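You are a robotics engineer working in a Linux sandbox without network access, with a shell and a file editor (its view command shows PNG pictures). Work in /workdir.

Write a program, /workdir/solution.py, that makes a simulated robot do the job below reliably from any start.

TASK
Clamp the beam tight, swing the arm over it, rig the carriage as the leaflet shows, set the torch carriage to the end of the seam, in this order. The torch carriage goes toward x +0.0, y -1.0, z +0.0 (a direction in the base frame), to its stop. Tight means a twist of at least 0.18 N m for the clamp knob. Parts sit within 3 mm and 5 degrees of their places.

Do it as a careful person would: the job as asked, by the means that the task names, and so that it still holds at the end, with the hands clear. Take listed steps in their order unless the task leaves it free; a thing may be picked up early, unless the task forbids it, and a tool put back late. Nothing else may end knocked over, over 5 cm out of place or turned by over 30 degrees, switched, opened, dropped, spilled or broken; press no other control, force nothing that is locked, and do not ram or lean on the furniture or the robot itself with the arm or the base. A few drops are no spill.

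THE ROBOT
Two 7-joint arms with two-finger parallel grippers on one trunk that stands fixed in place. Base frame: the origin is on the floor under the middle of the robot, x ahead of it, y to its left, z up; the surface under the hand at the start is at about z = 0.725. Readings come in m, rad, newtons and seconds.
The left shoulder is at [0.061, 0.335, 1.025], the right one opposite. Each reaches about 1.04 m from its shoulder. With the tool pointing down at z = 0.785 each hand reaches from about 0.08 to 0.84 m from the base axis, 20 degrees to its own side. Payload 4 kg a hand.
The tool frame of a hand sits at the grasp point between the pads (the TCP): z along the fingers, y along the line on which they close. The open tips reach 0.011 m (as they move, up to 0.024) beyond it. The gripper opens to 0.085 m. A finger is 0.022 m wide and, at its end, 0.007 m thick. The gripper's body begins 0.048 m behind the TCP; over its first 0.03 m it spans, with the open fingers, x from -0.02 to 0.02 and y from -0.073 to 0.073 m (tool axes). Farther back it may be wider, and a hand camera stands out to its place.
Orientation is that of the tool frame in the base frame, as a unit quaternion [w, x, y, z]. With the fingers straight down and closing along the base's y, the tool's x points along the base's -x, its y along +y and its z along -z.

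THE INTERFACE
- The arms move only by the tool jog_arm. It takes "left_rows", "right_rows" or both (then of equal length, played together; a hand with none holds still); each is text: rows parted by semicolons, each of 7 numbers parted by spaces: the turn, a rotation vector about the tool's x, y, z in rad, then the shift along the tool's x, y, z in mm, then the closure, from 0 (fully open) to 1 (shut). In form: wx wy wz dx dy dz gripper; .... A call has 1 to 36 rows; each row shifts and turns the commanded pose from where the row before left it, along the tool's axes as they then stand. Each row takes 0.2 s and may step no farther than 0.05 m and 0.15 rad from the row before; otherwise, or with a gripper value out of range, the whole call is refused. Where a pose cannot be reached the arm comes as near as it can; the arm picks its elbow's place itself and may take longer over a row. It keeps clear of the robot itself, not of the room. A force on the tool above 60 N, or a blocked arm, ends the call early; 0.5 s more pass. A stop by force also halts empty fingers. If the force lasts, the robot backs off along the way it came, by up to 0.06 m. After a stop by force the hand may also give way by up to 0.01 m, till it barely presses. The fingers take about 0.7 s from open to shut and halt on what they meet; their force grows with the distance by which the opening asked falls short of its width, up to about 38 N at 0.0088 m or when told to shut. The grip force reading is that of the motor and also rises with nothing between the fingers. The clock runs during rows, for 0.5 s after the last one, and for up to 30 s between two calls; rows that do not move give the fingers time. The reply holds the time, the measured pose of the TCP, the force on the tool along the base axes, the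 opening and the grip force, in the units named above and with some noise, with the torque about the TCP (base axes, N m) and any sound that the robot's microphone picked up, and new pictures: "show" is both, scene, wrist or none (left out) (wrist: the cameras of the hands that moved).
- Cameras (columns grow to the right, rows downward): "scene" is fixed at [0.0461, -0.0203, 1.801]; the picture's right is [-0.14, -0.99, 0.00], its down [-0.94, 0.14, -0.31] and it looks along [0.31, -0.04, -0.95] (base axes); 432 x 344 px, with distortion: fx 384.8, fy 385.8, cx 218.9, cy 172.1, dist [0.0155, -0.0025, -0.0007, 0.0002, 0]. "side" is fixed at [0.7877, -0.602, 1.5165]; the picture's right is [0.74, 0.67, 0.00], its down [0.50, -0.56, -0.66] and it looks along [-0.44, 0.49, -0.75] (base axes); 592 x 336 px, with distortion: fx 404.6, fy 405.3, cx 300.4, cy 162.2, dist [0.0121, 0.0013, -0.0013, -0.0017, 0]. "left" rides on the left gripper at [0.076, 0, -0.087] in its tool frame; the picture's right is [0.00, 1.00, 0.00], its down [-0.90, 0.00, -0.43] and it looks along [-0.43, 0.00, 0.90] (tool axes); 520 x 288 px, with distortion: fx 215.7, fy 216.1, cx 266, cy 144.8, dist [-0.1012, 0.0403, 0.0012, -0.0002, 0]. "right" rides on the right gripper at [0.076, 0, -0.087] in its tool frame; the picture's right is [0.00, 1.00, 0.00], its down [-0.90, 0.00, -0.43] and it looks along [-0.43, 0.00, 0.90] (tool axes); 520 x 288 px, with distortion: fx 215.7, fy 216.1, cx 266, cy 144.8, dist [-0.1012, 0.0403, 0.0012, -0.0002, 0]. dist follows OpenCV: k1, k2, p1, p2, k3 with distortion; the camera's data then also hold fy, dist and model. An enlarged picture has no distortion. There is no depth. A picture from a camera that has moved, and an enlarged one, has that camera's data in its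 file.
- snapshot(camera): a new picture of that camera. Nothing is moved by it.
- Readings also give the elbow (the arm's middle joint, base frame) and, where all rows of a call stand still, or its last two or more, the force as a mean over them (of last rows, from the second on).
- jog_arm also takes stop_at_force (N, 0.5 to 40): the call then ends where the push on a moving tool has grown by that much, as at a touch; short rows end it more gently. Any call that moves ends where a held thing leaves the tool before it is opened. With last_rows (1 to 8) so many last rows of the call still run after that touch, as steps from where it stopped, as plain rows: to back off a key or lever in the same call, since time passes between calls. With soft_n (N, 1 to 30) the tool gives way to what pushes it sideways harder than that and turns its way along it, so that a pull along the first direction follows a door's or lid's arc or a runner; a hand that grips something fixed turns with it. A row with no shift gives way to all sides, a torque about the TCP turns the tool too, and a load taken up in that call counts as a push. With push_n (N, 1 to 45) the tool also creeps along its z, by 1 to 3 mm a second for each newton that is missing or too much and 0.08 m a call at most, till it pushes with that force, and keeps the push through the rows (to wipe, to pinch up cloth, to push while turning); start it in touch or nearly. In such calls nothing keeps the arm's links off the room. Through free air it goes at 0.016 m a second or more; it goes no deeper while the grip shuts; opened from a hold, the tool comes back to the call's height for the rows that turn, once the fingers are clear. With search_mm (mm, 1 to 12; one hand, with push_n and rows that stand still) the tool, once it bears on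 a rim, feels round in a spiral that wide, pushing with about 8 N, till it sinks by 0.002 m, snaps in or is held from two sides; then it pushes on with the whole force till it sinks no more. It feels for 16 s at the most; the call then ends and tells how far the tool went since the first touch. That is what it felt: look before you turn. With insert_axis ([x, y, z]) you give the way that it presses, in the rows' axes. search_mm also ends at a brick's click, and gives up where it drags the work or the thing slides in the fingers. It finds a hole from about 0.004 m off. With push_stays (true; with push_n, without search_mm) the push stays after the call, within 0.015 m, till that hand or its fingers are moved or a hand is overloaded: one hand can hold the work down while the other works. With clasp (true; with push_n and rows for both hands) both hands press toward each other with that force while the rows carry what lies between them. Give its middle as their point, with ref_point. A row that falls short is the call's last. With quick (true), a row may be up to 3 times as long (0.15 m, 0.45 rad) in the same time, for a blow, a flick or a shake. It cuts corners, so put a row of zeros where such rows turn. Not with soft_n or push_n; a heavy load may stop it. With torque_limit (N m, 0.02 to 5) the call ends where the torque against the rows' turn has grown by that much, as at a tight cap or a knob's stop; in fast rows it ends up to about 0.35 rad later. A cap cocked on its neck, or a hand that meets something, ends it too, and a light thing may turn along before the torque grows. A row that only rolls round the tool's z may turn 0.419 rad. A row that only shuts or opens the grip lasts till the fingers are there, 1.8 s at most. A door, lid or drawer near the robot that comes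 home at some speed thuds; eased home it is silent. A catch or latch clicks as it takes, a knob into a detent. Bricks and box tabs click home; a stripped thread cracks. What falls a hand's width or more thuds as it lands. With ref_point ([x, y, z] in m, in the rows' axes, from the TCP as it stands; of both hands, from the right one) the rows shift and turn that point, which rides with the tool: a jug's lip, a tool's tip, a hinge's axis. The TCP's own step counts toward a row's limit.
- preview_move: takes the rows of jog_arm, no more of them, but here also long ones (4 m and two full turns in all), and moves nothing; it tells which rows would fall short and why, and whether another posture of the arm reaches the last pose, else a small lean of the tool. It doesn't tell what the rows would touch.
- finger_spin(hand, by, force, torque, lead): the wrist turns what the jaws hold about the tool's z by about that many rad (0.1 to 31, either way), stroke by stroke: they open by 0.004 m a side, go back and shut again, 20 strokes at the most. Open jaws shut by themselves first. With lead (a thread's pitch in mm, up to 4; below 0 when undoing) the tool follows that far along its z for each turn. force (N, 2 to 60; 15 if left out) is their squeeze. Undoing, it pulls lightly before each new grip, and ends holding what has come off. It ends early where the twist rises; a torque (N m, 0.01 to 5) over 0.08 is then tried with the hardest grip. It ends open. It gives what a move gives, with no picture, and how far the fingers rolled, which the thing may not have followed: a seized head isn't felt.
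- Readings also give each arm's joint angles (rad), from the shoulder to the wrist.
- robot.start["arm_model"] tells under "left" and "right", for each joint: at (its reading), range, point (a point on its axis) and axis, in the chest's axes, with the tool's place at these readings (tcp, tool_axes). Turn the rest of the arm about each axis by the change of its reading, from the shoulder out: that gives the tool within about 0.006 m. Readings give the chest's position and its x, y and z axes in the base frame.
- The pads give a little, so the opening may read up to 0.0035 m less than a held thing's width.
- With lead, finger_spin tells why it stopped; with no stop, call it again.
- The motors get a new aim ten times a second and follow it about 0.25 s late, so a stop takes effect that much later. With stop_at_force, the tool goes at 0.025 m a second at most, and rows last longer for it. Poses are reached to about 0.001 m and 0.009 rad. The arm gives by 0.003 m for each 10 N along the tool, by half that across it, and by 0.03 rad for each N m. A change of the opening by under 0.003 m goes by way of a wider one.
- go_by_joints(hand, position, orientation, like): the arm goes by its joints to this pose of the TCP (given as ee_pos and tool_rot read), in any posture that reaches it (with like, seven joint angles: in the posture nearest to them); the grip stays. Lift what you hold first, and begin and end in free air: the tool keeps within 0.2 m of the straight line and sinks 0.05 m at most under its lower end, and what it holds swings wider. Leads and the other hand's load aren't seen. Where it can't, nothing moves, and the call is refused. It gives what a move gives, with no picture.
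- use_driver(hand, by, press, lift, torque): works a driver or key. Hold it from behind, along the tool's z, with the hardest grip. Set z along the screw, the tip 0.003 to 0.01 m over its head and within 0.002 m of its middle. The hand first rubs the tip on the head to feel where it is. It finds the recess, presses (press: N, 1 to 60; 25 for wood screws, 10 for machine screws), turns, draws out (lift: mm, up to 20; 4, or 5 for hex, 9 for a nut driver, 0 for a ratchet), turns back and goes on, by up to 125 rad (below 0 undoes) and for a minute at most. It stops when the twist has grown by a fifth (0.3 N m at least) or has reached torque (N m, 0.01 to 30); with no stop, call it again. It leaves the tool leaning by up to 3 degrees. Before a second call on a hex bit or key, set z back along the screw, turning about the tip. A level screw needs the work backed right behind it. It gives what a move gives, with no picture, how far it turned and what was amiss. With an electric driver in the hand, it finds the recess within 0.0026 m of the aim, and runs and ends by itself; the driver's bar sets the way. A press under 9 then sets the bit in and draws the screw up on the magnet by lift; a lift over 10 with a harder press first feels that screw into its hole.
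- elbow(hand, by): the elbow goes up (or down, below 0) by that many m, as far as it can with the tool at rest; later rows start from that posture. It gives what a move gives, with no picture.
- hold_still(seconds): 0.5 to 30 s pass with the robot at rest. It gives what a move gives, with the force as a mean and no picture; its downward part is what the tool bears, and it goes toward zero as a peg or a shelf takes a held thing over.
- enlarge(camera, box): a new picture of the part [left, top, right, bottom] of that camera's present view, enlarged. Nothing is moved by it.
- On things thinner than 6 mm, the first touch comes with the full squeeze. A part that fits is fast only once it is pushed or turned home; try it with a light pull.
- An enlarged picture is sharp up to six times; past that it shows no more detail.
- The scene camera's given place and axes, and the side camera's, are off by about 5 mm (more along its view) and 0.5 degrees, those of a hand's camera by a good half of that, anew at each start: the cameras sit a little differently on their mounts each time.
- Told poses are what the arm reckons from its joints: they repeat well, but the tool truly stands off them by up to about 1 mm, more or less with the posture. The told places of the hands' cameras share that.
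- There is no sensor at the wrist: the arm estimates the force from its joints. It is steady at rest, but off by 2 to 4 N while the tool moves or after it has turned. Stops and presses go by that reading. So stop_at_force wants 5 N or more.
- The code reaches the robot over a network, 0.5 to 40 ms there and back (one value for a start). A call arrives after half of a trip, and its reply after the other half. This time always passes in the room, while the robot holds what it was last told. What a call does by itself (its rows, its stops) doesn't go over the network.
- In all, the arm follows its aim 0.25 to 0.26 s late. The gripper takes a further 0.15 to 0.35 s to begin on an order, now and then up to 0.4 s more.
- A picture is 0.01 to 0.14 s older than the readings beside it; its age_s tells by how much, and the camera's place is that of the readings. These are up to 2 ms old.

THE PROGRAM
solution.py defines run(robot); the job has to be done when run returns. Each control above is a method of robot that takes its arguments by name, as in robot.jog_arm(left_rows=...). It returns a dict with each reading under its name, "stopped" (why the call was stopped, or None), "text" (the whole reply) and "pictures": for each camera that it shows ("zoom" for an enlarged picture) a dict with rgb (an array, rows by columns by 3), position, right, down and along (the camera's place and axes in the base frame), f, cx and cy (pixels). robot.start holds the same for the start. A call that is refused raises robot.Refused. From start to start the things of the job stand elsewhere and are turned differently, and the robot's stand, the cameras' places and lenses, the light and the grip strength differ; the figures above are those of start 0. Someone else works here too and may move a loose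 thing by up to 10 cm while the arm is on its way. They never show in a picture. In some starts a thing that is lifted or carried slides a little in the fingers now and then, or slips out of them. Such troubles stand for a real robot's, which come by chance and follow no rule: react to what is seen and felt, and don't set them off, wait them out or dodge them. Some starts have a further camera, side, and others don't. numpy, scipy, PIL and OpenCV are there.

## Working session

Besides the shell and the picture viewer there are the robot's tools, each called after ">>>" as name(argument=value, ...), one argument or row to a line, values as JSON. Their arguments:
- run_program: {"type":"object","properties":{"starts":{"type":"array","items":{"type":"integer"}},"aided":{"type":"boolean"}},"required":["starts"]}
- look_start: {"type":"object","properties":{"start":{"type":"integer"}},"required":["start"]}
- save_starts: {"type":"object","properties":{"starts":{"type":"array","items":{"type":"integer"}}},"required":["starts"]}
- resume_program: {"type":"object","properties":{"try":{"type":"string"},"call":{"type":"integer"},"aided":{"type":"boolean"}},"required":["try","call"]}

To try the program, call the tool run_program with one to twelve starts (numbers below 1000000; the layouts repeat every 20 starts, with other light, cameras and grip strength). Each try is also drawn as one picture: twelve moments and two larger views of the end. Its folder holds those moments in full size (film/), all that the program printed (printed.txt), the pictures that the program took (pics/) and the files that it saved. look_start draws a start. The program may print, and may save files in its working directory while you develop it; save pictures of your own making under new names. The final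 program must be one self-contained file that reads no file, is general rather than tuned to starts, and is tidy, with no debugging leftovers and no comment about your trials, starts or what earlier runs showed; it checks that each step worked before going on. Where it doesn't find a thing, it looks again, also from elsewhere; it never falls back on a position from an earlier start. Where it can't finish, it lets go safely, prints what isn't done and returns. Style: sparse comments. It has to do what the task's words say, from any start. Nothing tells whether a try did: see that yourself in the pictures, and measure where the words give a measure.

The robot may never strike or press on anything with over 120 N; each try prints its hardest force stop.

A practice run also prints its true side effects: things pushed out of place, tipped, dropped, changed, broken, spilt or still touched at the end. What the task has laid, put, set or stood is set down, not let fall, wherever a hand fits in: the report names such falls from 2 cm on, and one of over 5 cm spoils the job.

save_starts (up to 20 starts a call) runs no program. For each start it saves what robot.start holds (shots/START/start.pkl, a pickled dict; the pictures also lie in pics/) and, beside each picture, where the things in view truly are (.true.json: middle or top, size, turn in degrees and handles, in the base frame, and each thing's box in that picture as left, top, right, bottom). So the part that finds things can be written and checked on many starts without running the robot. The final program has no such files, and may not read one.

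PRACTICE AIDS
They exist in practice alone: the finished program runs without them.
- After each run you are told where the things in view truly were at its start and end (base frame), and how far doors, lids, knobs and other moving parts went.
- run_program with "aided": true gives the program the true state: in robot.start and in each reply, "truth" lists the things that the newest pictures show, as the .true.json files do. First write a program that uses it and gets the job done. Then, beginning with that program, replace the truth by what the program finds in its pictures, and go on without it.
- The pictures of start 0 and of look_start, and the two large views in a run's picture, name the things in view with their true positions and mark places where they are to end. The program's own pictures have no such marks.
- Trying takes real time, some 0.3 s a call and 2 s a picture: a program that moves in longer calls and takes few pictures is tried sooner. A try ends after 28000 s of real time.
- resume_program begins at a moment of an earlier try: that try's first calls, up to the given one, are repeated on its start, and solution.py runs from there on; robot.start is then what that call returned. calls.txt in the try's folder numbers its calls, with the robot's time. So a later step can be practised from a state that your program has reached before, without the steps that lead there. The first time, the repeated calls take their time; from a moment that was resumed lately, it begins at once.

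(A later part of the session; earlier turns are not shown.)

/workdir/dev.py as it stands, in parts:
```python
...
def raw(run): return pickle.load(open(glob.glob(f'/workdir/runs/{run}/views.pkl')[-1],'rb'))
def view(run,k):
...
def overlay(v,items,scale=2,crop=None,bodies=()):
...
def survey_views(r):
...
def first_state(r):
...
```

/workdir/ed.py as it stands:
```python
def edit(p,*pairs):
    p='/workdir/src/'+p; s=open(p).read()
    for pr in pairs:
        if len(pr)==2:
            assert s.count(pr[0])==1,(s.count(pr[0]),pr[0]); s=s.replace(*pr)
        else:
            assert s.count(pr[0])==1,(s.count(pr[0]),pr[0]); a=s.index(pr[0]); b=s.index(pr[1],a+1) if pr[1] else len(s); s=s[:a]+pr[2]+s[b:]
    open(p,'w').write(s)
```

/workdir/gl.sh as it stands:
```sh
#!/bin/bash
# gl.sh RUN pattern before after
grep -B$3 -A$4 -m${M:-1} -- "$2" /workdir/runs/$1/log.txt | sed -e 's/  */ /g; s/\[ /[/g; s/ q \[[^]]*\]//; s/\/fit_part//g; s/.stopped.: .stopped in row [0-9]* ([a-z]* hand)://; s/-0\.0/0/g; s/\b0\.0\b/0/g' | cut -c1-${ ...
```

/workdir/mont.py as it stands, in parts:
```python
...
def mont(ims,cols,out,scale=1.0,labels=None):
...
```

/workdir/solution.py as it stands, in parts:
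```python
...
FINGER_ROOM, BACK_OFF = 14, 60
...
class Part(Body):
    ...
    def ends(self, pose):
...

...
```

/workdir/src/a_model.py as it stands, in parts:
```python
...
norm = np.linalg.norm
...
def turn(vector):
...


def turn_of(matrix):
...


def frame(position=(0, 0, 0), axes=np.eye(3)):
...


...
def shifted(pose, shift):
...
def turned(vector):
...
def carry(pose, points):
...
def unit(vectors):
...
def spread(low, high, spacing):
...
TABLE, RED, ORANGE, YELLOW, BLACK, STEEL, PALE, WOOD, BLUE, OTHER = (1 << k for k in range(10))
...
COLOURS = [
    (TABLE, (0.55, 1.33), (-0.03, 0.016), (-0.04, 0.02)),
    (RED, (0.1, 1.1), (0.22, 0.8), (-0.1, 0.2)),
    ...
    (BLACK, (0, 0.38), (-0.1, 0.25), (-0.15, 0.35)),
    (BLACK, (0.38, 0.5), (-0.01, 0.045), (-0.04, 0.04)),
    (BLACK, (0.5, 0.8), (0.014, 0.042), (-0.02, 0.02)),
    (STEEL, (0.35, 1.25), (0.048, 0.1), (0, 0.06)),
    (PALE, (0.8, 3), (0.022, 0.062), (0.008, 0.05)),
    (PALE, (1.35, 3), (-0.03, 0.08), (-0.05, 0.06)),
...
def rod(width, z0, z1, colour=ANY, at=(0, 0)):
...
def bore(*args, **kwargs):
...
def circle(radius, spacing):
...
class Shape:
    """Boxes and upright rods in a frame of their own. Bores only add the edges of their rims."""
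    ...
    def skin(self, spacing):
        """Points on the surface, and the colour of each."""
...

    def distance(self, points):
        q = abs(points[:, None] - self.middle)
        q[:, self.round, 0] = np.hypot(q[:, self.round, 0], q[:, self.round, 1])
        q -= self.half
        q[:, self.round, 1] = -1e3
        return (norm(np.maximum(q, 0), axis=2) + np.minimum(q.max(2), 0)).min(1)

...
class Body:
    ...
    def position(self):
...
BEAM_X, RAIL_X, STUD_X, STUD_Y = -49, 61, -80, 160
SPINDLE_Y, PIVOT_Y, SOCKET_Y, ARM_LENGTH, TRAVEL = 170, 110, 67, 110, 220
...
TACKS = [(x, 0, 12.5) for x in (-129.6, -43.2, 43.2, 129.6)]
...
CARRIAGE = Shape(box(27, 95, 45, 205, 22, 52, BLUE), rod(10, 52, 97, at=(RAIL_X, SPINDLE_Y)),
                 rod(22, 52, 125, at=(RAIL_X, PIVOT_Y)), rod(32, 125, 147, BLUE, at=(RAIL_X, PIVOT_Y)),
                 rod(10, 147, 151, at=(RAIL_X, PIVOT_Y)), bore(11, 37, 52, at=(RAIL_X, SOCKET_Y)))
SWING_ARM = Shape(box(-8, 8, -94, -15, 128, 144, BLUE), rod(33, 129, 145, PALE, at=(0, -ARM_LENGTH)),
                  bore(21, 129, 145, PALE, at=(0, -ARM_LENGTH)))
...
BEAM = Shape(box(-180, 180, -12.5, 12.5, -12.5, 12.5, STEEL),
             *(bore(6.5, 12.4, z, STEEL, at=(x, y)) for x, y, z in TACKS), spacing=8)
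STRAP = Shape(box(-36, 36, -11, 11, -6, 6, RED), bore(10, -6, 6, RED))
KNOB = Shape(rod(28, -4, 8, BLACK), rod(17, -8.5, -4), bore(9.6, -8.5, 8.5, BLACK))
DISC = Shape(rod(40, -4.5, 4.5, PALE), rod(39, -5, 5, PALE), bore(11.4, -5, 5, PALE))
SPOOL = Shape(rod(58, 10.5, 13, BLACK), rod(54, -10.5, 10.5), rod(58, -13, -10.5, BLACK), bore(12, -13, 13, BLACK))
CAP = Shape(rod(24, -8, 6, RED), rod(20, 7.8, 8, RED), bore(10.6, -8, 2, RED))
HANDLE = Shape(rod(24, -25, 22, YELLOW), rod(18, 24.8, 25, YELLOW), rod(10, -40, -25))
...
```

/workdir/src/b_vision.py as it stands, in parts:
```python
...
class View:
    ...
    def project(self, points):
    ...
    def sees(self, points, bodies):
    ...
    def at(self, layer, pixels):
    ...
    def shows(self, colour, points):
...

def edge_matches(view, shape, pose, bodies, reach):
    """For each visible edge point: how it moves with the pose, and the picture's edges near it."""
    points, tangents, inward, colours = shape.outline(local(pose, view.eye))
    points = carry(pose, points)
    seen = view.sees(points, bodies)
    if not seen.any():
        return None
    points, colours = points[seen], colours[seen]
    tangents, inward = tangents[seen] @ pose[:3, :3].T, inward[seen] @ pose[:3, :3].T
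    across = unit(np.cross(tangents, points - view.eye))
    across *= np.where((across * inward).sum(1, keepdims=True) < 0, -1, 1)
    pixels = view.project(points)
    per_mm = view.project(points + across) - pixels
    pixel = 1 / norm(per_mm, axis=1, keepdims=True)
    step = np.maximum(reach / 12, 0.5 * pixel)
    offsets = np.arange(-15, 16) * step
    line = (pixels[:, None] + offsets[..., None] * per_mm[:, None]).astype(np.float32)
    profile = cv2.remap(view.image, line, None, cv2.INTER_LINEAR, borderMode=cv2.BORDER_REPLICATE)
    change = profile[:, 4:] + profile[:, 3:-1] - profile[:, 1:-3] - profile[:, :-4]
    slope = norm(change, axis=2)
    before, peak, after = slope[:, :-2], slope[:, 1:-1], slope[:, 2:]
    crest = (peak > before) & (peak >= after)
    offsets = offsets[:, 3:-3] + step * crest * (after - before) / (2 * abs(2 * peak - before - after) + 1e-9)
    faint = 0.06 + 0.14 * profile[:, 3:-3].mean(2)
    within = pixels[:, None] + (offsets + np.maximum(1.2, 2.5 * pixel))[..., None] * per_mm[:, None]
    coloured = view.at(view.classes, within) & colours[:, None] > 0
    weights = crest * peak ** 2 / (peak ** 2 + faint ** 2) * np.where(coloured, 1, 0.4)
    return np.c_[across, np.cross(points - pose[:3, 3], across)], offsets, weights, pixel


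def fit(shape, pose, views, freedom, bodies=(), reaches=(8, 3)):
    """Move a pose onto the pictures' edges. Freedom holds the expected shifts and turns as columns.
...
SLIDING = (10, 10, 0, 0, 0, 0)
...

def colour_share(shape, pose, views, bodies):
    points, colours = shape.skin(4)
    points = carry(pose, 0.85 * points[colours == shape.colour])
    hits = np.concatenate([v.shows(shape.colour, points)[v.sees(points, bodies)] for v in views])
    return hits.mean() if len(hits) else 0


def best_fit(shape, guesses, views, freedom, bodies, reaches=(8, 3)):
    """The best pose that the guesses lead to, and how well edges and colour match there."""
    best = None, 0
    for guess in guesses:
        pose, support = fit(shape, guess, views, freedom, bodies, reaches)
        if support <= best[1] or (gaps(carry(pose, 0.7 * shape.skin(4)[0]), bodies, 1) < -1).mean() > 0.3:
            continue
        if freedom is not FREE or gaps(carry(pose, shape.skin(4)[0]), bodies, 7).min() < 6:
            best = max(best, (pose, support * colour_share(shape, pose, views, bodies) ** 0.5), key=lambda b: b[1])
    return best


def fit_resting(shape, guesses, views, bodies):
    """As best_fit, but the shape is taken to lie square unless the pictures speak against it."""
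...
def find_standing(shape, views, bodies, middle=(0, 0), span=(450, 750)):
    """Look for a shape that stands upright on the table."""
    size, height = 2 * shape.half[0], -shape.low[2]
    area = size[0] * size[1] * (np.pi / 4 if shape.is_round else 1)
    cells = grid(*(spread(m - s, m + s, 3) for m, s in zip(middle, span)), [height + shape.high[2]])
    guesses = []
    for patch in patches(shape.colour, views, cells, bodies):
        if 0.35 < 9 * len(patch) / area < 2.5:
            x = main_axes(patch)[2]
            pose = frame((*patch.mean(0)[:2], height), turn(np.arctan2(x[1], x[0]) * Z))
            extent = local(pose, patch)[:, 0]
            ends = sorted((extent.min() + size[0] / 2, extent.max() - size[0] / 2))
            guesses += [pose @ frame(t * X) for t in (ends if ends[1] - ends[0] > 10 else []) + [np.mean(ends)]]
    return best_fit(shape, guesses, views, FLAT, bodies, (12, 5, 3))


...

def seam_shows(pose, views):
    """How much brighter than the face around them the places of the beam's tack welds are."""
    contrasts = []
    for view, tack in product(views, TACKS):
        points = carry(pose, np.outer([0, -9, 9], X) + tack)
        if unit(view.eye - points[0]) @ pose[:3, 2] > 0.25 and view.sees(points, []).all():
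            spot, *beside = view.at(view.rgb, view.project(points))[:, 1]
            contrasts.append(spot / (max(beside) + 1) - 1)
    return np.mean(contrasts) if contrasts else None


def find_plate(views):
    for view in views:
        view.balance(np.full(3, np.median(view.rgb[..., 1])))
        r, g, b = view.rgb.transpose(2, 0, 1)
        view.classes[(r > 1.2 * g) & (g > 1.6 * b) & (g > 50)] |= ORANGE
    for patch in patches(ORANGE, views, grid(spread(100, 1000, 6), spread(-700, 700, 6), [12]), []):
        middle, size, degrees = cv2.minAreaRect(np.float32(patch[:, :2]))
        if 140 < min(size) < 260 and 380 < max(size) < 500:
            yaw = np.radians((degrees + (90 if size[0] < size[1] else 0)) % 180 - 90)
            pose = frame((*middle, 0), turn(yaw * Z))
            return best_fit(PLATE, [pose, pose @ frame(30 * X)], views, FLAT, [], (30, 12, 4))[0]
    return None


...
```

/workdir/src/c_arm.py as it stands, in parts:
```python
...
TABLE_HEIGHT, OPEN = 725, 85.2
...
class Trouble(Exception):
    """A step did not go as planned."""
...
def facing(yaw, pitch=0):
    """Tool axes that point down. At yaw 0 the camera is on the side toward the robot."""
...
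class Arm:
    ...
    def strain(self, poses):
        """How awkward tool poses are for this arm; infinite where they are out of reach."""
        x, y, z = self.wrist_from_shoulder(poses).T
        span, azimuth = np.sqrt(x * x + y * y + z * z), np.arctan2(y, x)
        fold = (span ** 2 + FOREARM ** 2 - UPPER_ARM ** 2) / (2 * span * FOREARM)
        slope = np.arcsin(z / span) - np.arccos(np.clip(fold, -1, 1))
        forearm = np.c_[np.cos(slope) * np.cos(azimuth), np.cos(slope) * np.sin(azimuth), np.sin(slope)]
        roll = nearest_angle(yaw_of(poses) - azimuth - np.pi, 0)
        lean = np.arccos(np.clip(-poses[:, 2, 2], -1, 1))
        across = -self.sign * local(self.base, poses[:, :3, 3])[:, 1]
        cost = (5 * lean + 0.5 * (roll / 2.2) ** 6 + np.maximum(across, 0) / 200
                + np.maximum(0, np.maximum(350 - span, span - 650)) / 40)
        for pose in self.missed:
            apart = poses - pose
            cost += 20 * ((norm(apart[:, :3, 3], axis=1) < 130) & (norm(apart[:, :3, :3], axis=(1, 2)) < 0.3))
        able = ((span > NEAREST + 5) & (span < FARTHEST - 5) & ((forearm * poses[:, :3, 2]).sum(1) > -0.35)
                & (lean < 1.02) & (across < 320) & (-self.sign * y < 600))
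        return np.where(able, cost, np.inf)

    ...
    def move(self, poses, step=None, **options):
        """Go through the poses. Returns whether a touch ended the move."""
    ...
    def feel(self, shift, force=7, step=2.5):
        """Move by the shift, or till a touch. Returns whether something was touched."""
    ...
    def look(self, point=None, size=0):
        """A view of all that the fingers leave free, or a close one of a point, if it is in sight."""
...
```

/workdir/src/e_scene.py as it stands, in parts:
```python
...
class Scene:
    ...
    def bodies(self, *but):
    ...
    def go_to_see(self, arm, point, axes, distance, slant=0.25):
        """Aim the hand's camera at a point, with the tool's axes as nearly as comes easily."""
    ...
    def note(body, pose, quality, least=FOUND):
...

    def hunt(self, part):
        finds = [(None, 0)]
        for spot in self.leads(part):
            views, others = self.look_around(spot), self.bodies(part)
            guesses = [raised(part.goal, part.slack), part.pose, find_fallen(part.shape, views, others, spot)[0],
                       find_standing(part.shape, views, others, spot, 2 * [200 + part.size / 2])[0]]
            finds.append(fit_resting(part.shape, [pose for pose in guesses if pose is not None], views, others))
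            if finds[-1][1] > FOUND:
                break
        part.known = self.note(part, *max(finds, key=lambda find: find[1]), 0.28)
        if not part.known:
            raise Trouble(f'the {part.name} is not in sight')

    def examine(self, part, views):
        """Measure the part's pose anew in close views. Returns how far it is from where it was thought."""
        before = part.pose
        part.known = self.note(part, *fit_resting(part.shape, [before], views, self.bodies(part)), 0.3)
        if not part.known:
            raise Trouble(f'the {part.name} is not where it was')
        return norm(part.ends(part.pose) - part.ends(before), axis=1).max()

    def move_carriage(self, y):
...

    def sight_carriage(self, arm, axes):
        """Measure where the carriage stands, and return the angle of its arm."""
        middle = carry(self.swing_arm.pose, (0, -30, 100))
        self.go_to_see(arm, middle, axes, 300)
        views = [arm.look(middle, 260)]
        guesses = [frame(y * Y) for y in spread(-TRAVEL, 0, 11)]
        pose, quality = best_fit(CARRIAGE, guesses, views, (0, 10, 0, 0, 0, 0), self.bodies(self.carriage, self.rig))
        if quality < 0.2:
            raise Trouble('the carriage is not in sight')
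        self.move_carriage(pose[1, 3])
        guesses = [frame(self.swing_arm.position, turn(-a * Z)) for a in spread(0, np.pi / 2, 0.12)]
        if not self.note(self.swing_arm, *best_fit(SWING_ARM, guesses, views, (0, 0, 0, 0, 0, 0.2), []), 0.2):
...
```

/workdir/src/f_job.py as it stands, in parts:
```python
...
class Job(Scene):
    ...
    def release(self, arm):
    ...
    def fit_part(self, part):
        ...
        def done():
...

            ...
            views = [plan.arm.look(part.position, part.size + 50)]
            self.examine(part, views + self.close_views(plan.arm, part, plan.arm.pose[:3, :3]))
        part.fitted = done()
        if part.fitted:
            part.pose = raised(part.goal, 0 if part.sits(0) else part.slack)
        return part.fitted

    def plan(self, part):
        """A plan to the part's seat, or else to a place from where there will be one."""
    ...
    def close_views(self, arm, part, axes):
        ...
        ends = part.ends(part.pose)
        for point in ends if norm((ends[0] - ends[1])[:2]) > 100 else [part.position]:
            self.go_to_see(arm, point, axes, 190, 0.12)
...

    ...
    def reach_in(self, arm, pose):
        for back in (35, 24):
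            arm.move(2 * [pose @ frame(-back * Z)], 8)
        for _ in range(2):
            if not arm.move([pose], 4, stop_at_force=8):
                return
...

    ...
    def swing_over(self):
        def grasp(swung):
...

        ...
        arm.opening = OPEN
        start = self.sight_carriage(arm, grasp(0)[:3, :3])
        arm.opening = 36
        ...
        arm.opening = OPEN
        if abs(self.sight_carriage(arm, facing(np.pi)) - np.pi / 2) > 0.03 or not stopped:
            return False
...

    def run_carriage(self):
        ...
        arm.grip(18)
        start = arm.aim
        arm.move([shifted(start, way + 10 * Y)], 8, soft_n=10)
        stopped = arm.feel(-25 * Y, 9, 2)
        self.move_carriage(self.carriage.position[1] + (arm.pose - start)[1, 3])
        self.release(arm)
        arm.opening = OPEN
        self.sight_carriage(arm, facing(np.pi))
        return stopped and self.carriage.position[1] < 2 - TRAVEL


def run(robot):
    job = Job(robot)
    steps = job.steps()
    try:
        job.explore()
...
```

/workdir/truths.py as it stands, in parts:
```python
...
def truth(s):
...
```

```bash
cd /workdir && python3 - <<'E'
from ed import edit
edit('a_model.py',
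("    (BLACK, (0.38, 0.5)","    (PALE, (0.8",'''    (BLACK, (0.38, 0.66), (-0.012, 0.045), (-0.04, 0.04)),
    (BLACK, (0.66, 0.8), (0.008, 0.042), (-0.025, 0.02)),
    (STEEL, (0.33, 1.25), (0.045, 0.1), (0, 0.06)),
    (STEEL, (0.68, 1.25), (0.028, 0.045), (-0.005, 0.03)),
'''),
("(TABLE, (0.55, 1.33), (-0.03, 0.016)","(TABLE, (0.55, 1.33), (-0.04, 0.016)"),
("    def distance(self, points):",'''    def core(self, scale):
        """Points a little under the surface, where the shape has its main colour."""
        points, colours = self.skin(4)
        points = points[colours == self.colour]
        return points + (1 - scale) * (points.mean(0) - points)

    def distance(self, points):'''))
edit('b_vision.py',
("    points, colours = shape.skin(4)\n    points = carry(pose, 0.85 * points[colours == shape.colour])\n","    points = carry(pose, shape.core(0.85))\n"),
("0.7 * shape.skin(4)[0]","shape.core(0.7)"),
("    slope = norm(change, axis=2)\n","    slope = norm(change + CHROMA * (change - change.mean(2, keepdims=True)), axis=2)\n"),
("def edge_matches(","CHROMA = 1\n\n\ndef edge_matches("),
("        if 0.35 < 9 * len(patch) / area < 2.5:","        around = patch.mean(0) * [1, 1, 0] + circle(1, 0.2) * (size[1] + 10)\n        if 0.35 < 9 * len(patch) / area < 2.5 and share_showing(TABLE, around, views, bodies) > 0.2:"),
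("FLAT, bodies, (12, 5, 3))","FLAT, bodies, (min(12, size[0] / 4), 5, 3))"),
("def colour_share(","def best_fit(",'''def share_showing(colour, points, views, bodies):
    hits = np.concatenate([view.shows(colour, points)[view.sees(points, bodies)] for view in views])
    return hits.mean() if len(hits) else 0


def colour_share(shape, pose, views, bodies):
    return share_showing(shape.colour, carry(pose, shape.core(0.85)), views, bodies)


'''))
E
cat > t15.py <<'E'
# regression: survey detection vs truth
from dev import *
import re
NM={'short tacked beam':BEAM,'clamp strap':STRAP,'clamp knob':KNOB,'brake disc':DISC,'mini wire spool':SPOOL,'spool cap':CAP}
from truths import truth
import dev
dev.CHROMA=float(os.environ.get('CH',1))
for r in sys.argv[1:]:
    r=r.split('/')[-1]; T=truth(int(r.split('start')[1])%20); O=(np.array([t for t in T if t['name']=='torch carriage'][0]['centre'])-[.061,.125,.042])*1000
    V=survey_views(r); B=[b for b in first_state(r) if b.shape not in NM.values()]; o=[]
    for sh in (BEAM,SPOOL,STRAP,STRAP,DISC,KNOB,KNOB,CAP,KNOB,DISC,SPOOL):
        P,q=find_standing(sh,V,B)
        e=99 if P is None else min(norm(np.array(t['centre'][:2])*1000-O[:2]-P[:2,3]) for t in T if NM.get(t['name']) is sh)
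        o.append('%.2f%s'%(q,'' if e<2.5 else '(%d)'%min(e,99)))
        if q>0.4: B.append(Body(sh,P))
    print(r,*o)
E
CH=0 python3 t15.py runs/018* runs/015_start107 & CH=1 python3 t15.py runs/018* runs/015_start107 > /tmp/b; wait; echo; cat /tmp/b
```

```text
018_start120 0.65 0.56 0.88 0.78 0.81 0.82 0.66 0.70 0.14(99) 0.47(99) 0.05(99)
018_start121 0.64 0.67 0.89 0.88 0.86 0.90 0.87 0.77 0.22(99) 0.30(99) 0.07(99)
018_start122 0.72 0.61 0.88 0.87 0.86 0.87 0.87 0.74 0.01(99) 0.25(99) 0.03(99)
018_start124 0.69 0.65 0.85 0.84 0.86 0.89 0.57 0.74 0.07(99) 0.05(99) 0.07(99)
018_start125 0.63 0.63 0.86 0.85 0.88 0.84 0.80 0.71 0.09(99) 0.03(99) 0.06(99)
018_start126 0.65 0.59 0.86 0.83 0.82 0.87 0.83 0.76 0.13(99) 0.34(99) 0.04(99)
015_start107 0.62 0.59 0.84 0.83 0.78 0.89 0.84 0.69 0.08(99) 0.41(99) 0.17(99)

018_start120 0.66 0.56 0.91 0.85 0.82 0.83 0.66 0.68 0.15(99) 0.17(99) 0.05(99)
018_start121 0.64 0.68 0.91 0.90 0.86 0.90 0.88 0.77 0.23(99) 0.29(99) 0.07(99)
018_start122 0.73 0.62 0.84 0.83 0.86 0.88 0.87 0.73 0.03(99) 0.26(99) 0.03(99)
018_start124 0.69 0.64 0.87 0.82 0.86 0.89 0.57 0.73 0.07(99) 0.05(99) 0.07(99)
018_start125 0.64 0.64 0.87 0.86 0.88 0.84 0.79 0.69 0.09(99) 0.03(99) 0.06(99)
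018_start126 0.67 0.60 0.87 0.80 0.82 0.87 0.83 0.74 0.13(99) 0.35(99) 0.04(99)
015_start107 0.62 0.59 0.86 0.83 0.79 0.89 0.84 0.70 0.10(99) 0.40(99) 0.17(99)
```

```bash
cd /workdir && python3 - <<'E'
from ed import edit
edit('b_vision.py',("CHROMA = 1\n\n\n",""),("change + CHROMA * (change - change.mean(2, keepdims=True))","2 * change - change.mean(2, keepdims=True)"))
from dev import *
for r in sorted(glob.glob('runs/018*')):
    r=r[5:]; R=raw(r); o=[]
    for ks in ((25,26,27),(29,30,31)):
        V=[view(r,k) for k in ks]; B=[b for b in V[0].B if b.shape is not BEAM]
        P=[b.pose for b in V[0].B if b.shape is BEAM]; P=P[0] if P else frame((BEAM_X, 0, 34.5), turn(np.pi / 2 * Z))
        res=[]
        for k in range(4):
            Q,q=fit_resting(BEAM,[P@turned(k*np.pi/2*X)],V,B); s=None if Q is None else seam_shows(Q,V); res.append('%.2f/%s'%(q,s and round(float(s),2)))
        res.append('off %.2f'%(seam_shows(P@frame(20*X),V) or 0))
        o.append(' '.join(res))
    print(r,' | '.join(o))
E
grep -h "NOTE sight" runs/018*/log.txt | cut -c1-110 | awk '{print $3,$(NF-4),$(NF-3)}' | tr '\n' ';'; W=150 ./gl.sh 018_start120 "grip/swing_over" 1 3;  W=150 ./gl.sh 018_start120 "grip/run_carriage" 0 3; grep -h "strokes" runs/018_start12[01]/log.txt | sed 's/.*w[0-9.]* q \[[^]]*\]//' | cut -c1-120 | head -4
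```

```text
018_start120 0.61/0.9 0.62/None 0.62/None 0.68/None off -0.04 | 0.71/1.01 0.84/None 0.84/None 0.84/None off -0.05
018_start121 0.71/1.52 0.54/None 0.67/None 0.67/None off -0.05 | 0.73/1.6 0.74/None 0.74/None 0.74/None off -0.08
018_start122 0.72/1.22 0.71/None 0.71/None 0.71/None off -0.01 | 0.77/1.3 0.80/None 0.80/None 0.80/None off -0.06
018_start124 0.60/0.89 0.63/None 0.63/None 0.63/None off -0.03 | 0.02/-0.09 0.03/None 0.03/None 0.02/-0.01 off -0.12
018_start125 0.65/0.86 0.70/None 0.70/None 0.70/None off -0.03 | 0.72/0.94 0.86/None 0.86/None 0.86/None off -0.06
018_start126 0.70/1.26 0.69/None 0.69/None 0.69/None off -0.10 | 0.76/1.26 0.80/None 0.80/None 0.80/None off -0.08
q0.46 57.3] x0.3;q0.63 57.3] x-90.1;q0.50 57.3] x-89.9;q0.55 57.3] x-0.1;q0.63 57.3] x-90.3;q0.51 57.3] x0.1;q0.62 57.3] x-90.2;q0.49 57.3] x0.1;q0.62 57.3] x-89.8;q0.55 57.3] x-0.1;q0.63 57.3] x-90.2; 474 957.0 r reach_in/swing_over [61.3 39.6 155.8] y-90 l0 e[-0.1 0.1 0.3] r[1 7 1] F [0 -0.2 0.2] w35.9 
 475 958.1 r grip/swing_over [61.4 39.5 155.9] y-90 l0 e[0 -0.1 0.3] r[4 5 1] F [0 -0.2 -0.8] w19.1 
 476 963.3 r swing_over [-8.4 103.8 155.5] y-174 l0 e[0.2 1.5 0] r[-4 4 -3] F [0 -1.9 -2.6] w19.1 
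 477 966.5 r swing_over [-8.2 111.3 155.4] y174 l0 e[0.3 -6.9 -0.1] r[-8 -2 26] F [0 -1.9 0.4] w19.5 { TOUCH", 'heard': 'click'}
 478 967.7 r grip/release/swing_over [-9.1 111.7 155.6] y174 l0 e[-0.9 0.4 0.2] r[10 -5 -8] F [-0.7 1.1 -0.7] w33.6 
 916 1580.6 r grip/run_carriage [62.2 66.9 90.5] y-90 l0 e[1.3 0.3 0.2] r[-3 1 -3] F [2.5 0.6 -1.2] w23.5 
 917 1586.5 r run_carriage [61.9 -144.0 90.7] y-90 l0 e[0.6 -0.8 0.3] r[0 -1 -2] F [1.3 2.7 -1.0] w23.5 
 918 1589.1 r feel/run_carriage [62.0 -153.8 90.7] y-90 l0 e[0.5 14.7 0.2] r[8 -1 5] F [0.4 1.1 2.0] w23.5 { TOUCH"}
 919 1591.2 r grip/release/run_carriage [61.0 -153.2 90.7] y-90 l0 e[-0.7 0.6 0.1] r[-3 2 3] F [0.2 -1.4 0.6] w37.6 
 {'fingers rolled': 16.232, 'strokes': 6}
 {'fingers rolled': 12.566, 'strokes': 5}
 {'stopped': 'the twist at the wrist rose to the torque asked for', 'fingers rolled': 8.762, 'strokes': 5}
 {'fingers rolled': 16.406, 'strokes': 6}
```

```bash
cd /workdir && grep -h "HOLD" runs/018*/log.txt | grep -v torch | sed 's/  */ /g; s/\[ /[/g; s/view [0-9]* //; s/ foot.*//; s/HOLD //' | sort | awk '{printf "%s; ", $0} NR%3==0 {print ""}' | sed 's/clamp //g; s/-0\.0/0/g; s/\b0\.0\b/0/g' | grep -E "spool|disc|knob"; W=150 ./gl.sh 018_start126 "HOLD wire" 8 7 | grep -v "travel\|view"
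```

```text
beam sup 0.74 d [-0.1 -0.5 0] deg [-0.1 -0.5 -0.2]; beam sup 0.78 d [-0.2 -0.1 0.1] deg [0 -0.6 0.2]; brake disc sup 0.50 d [-0.2 -0.1 0.1] deg [0.1 -0.1 0]; 
brake disc sup 0.57 d [-0.3 0.3 0] deg [0.1 -0.2 0]; brake disc sup 0.58 d [-0.5 -0.5 0.4] deg [0 0.2 0]; brake disc sup 0.59 d [0 -0.1 -0.5] deg [0 -0.9 0]; 
brake disc sup 0.59 d [0.2 -0.2 -0.1] deg [0.1 -0.3 0]; knob sup 0.71 d [0.1 0.2 -0.4] deg [0.1 -0.1 0]; knob sup 0.74 d [-0.3 0.4 0.8] deg [0.1 0.4 0]; 
knob sup 0.76 d [0.2 0.3 -0.1] deg [0 0.4 0]; knob sup 0.77 d [0 -0.1 0.6] deg [0 -0.5 0]; knob sup 0.78 d [-0.8 -0.1 0.6] deg [0 0 0]; 
knob sup 0.79 d [0.1 0.1 -0.3] deg [0 0 0]; knob sup 0.81 d [-0.7 0.4 0.6] deg [0 -0.3 0]; knob sup 0.83 d [-0.4 0 1.2] deg [0 0.1 0]; 
knob sup 0.84 d [-0.6 -0.2 0.2] deg [0 -0.1 0]; knob sup 0.86 d [-0.2 0 0.6] deg [0 -0.1 0]; strap sup 0.71 d [-0.3 0.1 0.8] deg [0 0 0]; 
push handle sup 0.67 d [0 -0.1 0.4] deg [-0.1 -0.1 0]; push handle sup 0.77 d [0.8 0.3 -0.2] deg [0.1 0.2 0]; spool cap sup 0.72 d [0.4 0.6 0] deg [0 0.1 0]; 
spool cap sup 0.73 d [-0.2 -0.1 -0.1] deg [0 -0.3 0]; spool cap sup 0.76 d [0.6 0.2 -1.5] deg [0 -0.6 0]; spool cap sup 0.77 d [-0.4 -0.2 -0.2] deg [0 -0.2 0]; 
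spool cap sup 0.79 d [-0.2 -0.3 0.1] deg [-0.1 -0.4 0]; wire spool sup 0.73 d [-1.3 0 0.8] deg [-0.1 0.3 0]; wire spool sup 0.77 d [0 0.4 0.7] deg [-0.1 0.5 0]; 
wire spool sup 0.79 d [-0.6 -0.3 0.7] deg [0 0.7 0]; wire spool sup 0.80 d [-1.5 -0.1 1.2] deg [0 0.3 0]; wire spool sup 0.84 d [-0.8 -0.3 0.2] deg [0.1 -0.2 0]; 
 391 831.9 l reach_in/take [161.9 349.3 56.2] y-170 l0 e[-0.1 0.2 -0.1] r[2 0 -2] F [-1.2 0.2 0.6] w72.0 
 392 833.0 l reach_in/take [162.0 349.7 45.1] y-170 l0 e[0.1 0.6 -0.2] r[2 0 -2] F [-0.3 -0.6 1.5] w72.0 
 393 834.7 l reach_in/take [161.9 349.8 21.1] y-170 l0 e[0 0.7 -0.2] r[2 0 -2] F [-1.7 0.1 -0.7] w72.0 
 394 836.4 l grip/take [161.8 349.3 21.5] y-170 l0 e[-0.1 -0.1 0.3] r[1 0 9] F [-1.6 0.1 -1.3] w57.6 
 395 837.5 l take [161.5 349.4 32.1] y-170 l0 e[-0.4 0.1 -0.2] r[1 2 6] F [-1.3 0 -4.4] w57.6 
 400 845.3 l lower/insert [60.5 170.3 127.1] y-105 l0 e[-0.5 0.4 -0.4] r[-2 -1 -1] F [-1.3 0.5 -3.7] w57.6 
 401 846.4 l settle/lower/insert [60.7 170.3 122.0] y-105 l0 e[-0.3 0.4 0] r[-2 -1 -1] F [-1.6 -0.2 -3.2] w57.6 
 402 847.3 l settle/lower/insert [60.8 170.3 122.1] y-105 l0 e[-0.2 0.4 0.1] r[-1 -3 -1] F [-1.8 0.2 -3.2] w57.6 
 403 848.3 l settle/lower/insert [61.5 169.8 122.1] y-105 l0 e[0.5 -0.1 0.1] r[3 5 -1] F [-1.1 0.3 -3.2] w57.6 
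 404 849.2 l settle/lower/insert [61.5 169.8 122.4] y-105 l0 e[0.5 -0.1 0.4] r[3 5 -1] F [-0.6 0.4 -2.8] w57.6 
 405 853.4 l feel/sink/lower [60.7 169.6 83.6] y-104 l0 e[-0.4 -0.3 6.4] r[-1 1 2] F [-1.1 -1.8 -2.6] w57.6 { TOUCH"}
 406 854.6 l grip/release [60.8 169.5 83.8] y-104 l0 e[-0.2 -0.3 0.2] r[-1 -2 1] F [-0.5 -1.6 -0.6] w72.0 
```

```bash
cd /workdir && python3 - <<'E'
from dev import *
for r in sorted(glob.glob('runs/018*')):
    r=r[5:]; o=[]
    for k,d in enumerate(raw(r)):
        if d['who'].startswith('sight'):
            v=view(r,k); P,q=best_fit(CARRIAGE,[v.B[2].pose],[v],(0,10,0,0,0,0),[v.B[0]]+v.B[3:]); o.append('%.2f q%.2f'%(P[1,3],q))
    print(r,o)
r='017_start106'; n=len(raw(r)); k0=n-24; ims=[]
for i,sh,c in ((4,SPOOL,(161.7,348.9,13.4)),(3,CAP,(90.2,294.65,8.5))):
    V=[view(r,k0+3*i+k) for k in range(3)]
    P,s=fit(sh,frame(c),V,SLIDING,(),(3,1.5))
    ims+=[overlay(v,[(sh,P)],1.3 if i==4 else 2.2,500) for v in V]
mont(ims,3,'pics/m.png')
E
```

```text
018_start120 ['-0.15 q0.54', '-0.02 q0.68', '-220.16 q0.69']
018_start121 ['-0.22 q0.56', '0.35 q0.63']
018_start122 ['-0.37 q0.53', '0.31 q0.68']
018_start124 []
018_start125 ['-0.74 q0.52', '-0.14 q0.68']
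018_start126 ['0.11 q0.56', '0.21 q0.67']
```

View /workdir/pics/m.png

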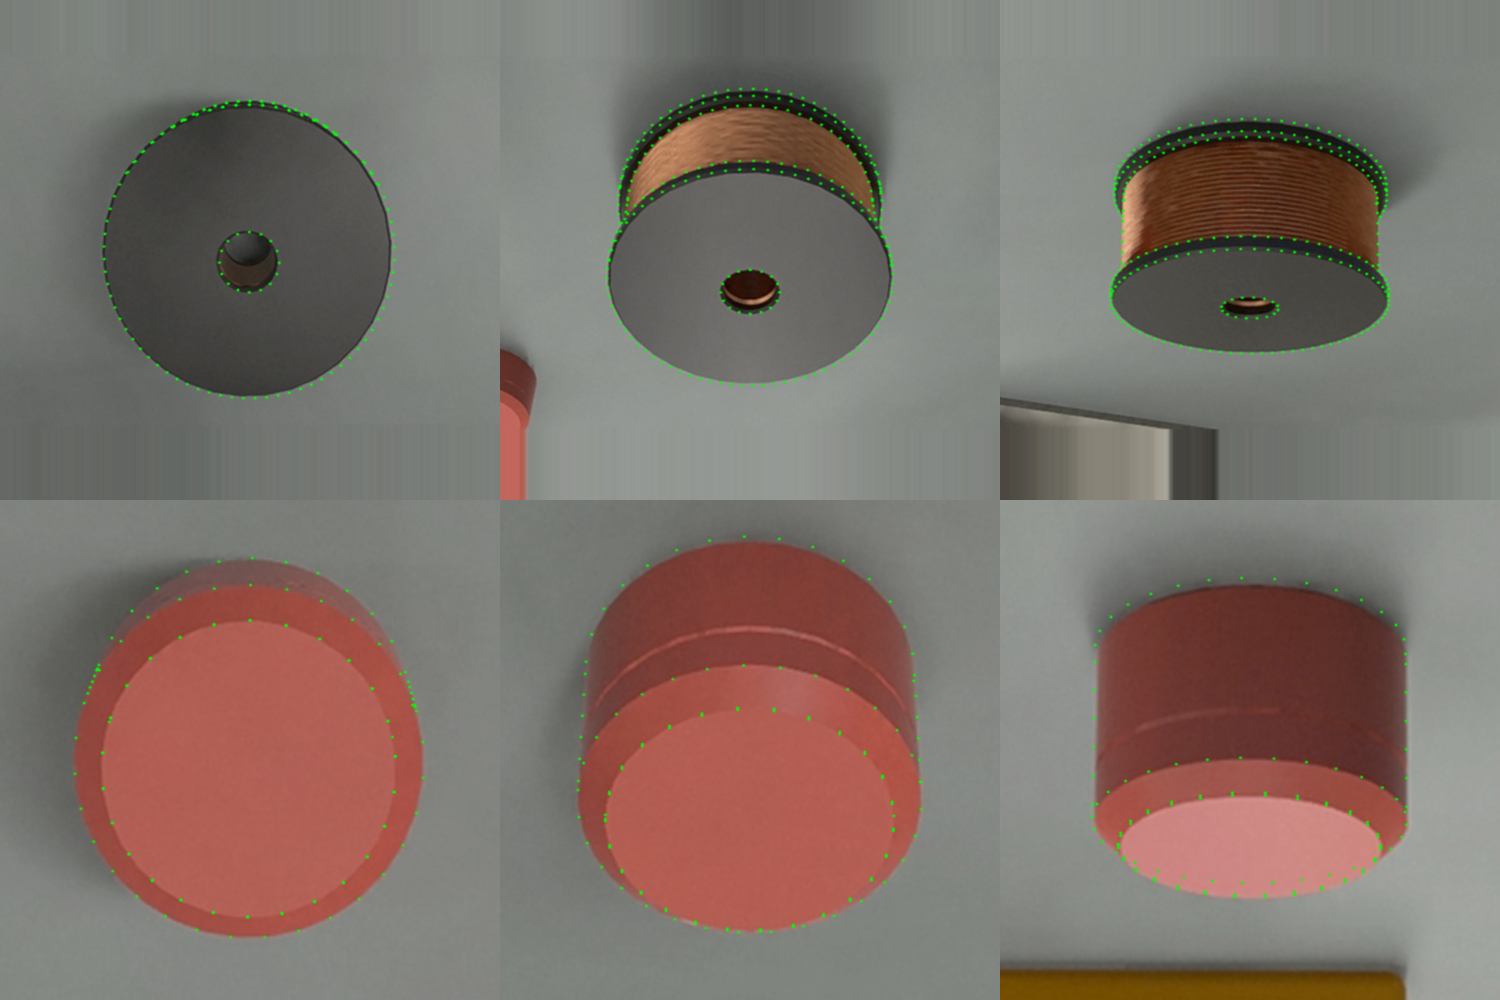

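```bash
cd /workdir && python3 - <<'E'
from ed import edit
edit('a_model.py',("SPOOL = Shape(","CAP = ","SPOOL = Shape(rod(57.6, 10.5, 13, BLACK), rod(54, -10.5, 10.5), rod(57.6, -13, -10.5, BLACK),\n              bore(12, -13, 13, BLACK))\n"),
("CAP = Shape(rod(24, -8, 6, RED), rod(20, 7.8, 8, RED)","CAP = Shape(rod(24, -7.6, 6, RED), rod(20, 7.8, 8, RED), rod(22.5, -8, -7.8, RED)"))
edit('b_vision.py',
("def seam_shows(","def find_plate(",'''def face_seam(pose, views):
    """The beam's pose, rolled so that z is on the face with the bright tack welds, or else on one not seen."""
    def tacks_show(rolled):
        contrasts = []
        for view, tack in product(views, TACKS):
            points = carry(rolled, np.outer([0, -9, 9], X) + tack)
            if unit(view.eye - points[0]) @ rolled[:3, 2] > 0.25 and view.sees(points, []).all():
                spot, *beside = view.at(view.rgb, view.project(points))[:, 1]
                contrasts.append(spot / (max(beside) + 1) - 1)
        return np.mean(contrasts) if contrasts else 0.25

    return max((pose @ turned(k * np.pi / 2 * X) for k in range(4)), key=tacks_show)


'''))
edit('c_arm.py',("& (lean < 1.02) & (across < 320) & (-self.sign * y < 600))","& (lean < 1.02) & (across < 320) & (-self.sign * y < 600) & ((x > 70) | (self.sign * y > 150)))"))
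edit('e_scene.py',
("            finds.append(fit_resting(part.shape, [pose for pose in guesses if pose is not None], views, others))","            finds.append(self.locate(part, [pose for pose in guesses if pose is not None], views))"),
("    def hunt(self, part):",'''    def locate(self, part, guesses, views):
        pose, quality = fit_resting(part.shape, guesses, views, self.bodies(part))
        return face_seam(pose, views) if part is self.beam and quality else pose, quality

    def hunt(self, part):'''),
("*fit_resting(part.shape, [before], views, self.bodies(part)), 0.3)","*self.locate(part, [before], views), 0.3)"),
("        return norm(part.ends(part.pose) - part.ends(before), axis=1).max()","        return max(*norm(part.ends(part.pose) - part.ends(before), axis=1), 30 * norm((part.pose - before)[:3, 2]))"),
("    def sight_carriage(","",'''    def sight_carriage(self, arm):
        middle = carry(self.carriage.pose, (RAIL_X - 20, PIVOT_Y - 10, 100))
        self.go_to_see(arm, middle, facing(np.pi), 300)
        views = [arm.look(middle, 280)]
        guesses = [frame(y * Y) for y in spread(-TRAVEL, 0, 11)]
        pose, quality = best_fit(CARRIAGE, guesses, views, (0, 10, 0, 0, 0, 0), self.bodies(self.carriage, self.rig))
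        if quality < 0.2:
            raise Trouble('the carriage is not in sight')
        self.move_carriage(pose[1, 3])
        return views

    def sight_swing(self, arm):
        """Measure the angle of the swing arm."""
        views = self.sight_carriage(arm)
        guesses = [frame(self.swing_arm.position, turn(-a * Z)) for a in spread(0, np.pi / 2, 0.12)]
        if not self.note(self.swing_arm, *best_fit(SWING_ARM, guesses, views, (0, 0, 0, 0, 0, 0.2), []), 0.2):
            raise Trouble('the swing arm is not in sight')
        return -turn_of(self.swing_arm.pose[:3, :3])[2]
'''))
edit('f_job.py',
("            self.examine(part, views + self.close_views(plan.arm, part, plan.arm.pose[:3, :3]))\n","            self.examine(part, views + self.close_views(plan.arm, part, plan.arm.pose[:3, :3]))\n            if part.mount is self.carriage:\n                self.sight_carriage(plan.arm)\n"),
("        for point in ends if norm((ends[0] - ends[1])[:2]) > 100 else [part.position]:","        for point in 0.85 * ends + 0.15 * part.position if norm((ends[0] - ends[1])[:2]) > 100 else [part.position]:"),
("        for back in (35, 24):\n            arm.move(2 * [pose @ frame(-back * Z)], 8)\n        for _ in range(2):\n            if not arm.move([pose], 4,","        arm.move(2 * [pose @ frame((8 - BACK_OFF) * Z)], 8)\n        for _ in range(3):\n            if not arm.move([pose], 4,"),
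("        start = self.sight_carriage(arm, grasp(0)[:3, :3])","        start = self.sight_swing(arm)"),
("abs(self.sight_carriage(arm, facing(np.pi)) - np.pi / 2)","abs(self.sight_swing(arm) - np.pi / 2)"),
("        start = arm.aim\n        arm.move([shifted(start, way","def run(",'''        start = arm.aim
        end = shifted(start, way)
        for _ in range(4):
            if not arm.move([shifted(end, 10 * Y)], 8, stop_at_force=14):
                break
        stopped = arm.feel(-25 * Y, 12, 2)
        self.move_carriage(self.carriage.position[1] + (arm.pose - start)[1, 3])
        self.release(arm)
        arm.opening = OPEN
        self.sight_carriage(arm)
        return stopped and self.carriage.position[1] < 1.5 - TRAVEL


'''))
E
cat >> src/z_debug.py <<'E'
#OPTIONS
E
cat > mk.sh <<'E'
#!/bin/bash
cd /workdir
if [ "$1" = final ]; then cat src/[a-y]_*.py > solution.py; else cat src/*.py > solution.py; for o in "$@"; do cat opt/$o.py >> solution.py; done; fi
python3 -m py_compile solution.py && wc -l solution.py
E
mkdir -p opt; echo "Job.tighten = Job.fit_part" > opt/nospin.py; ./mk.sh nospin
```

```text
1574 solution.py
```

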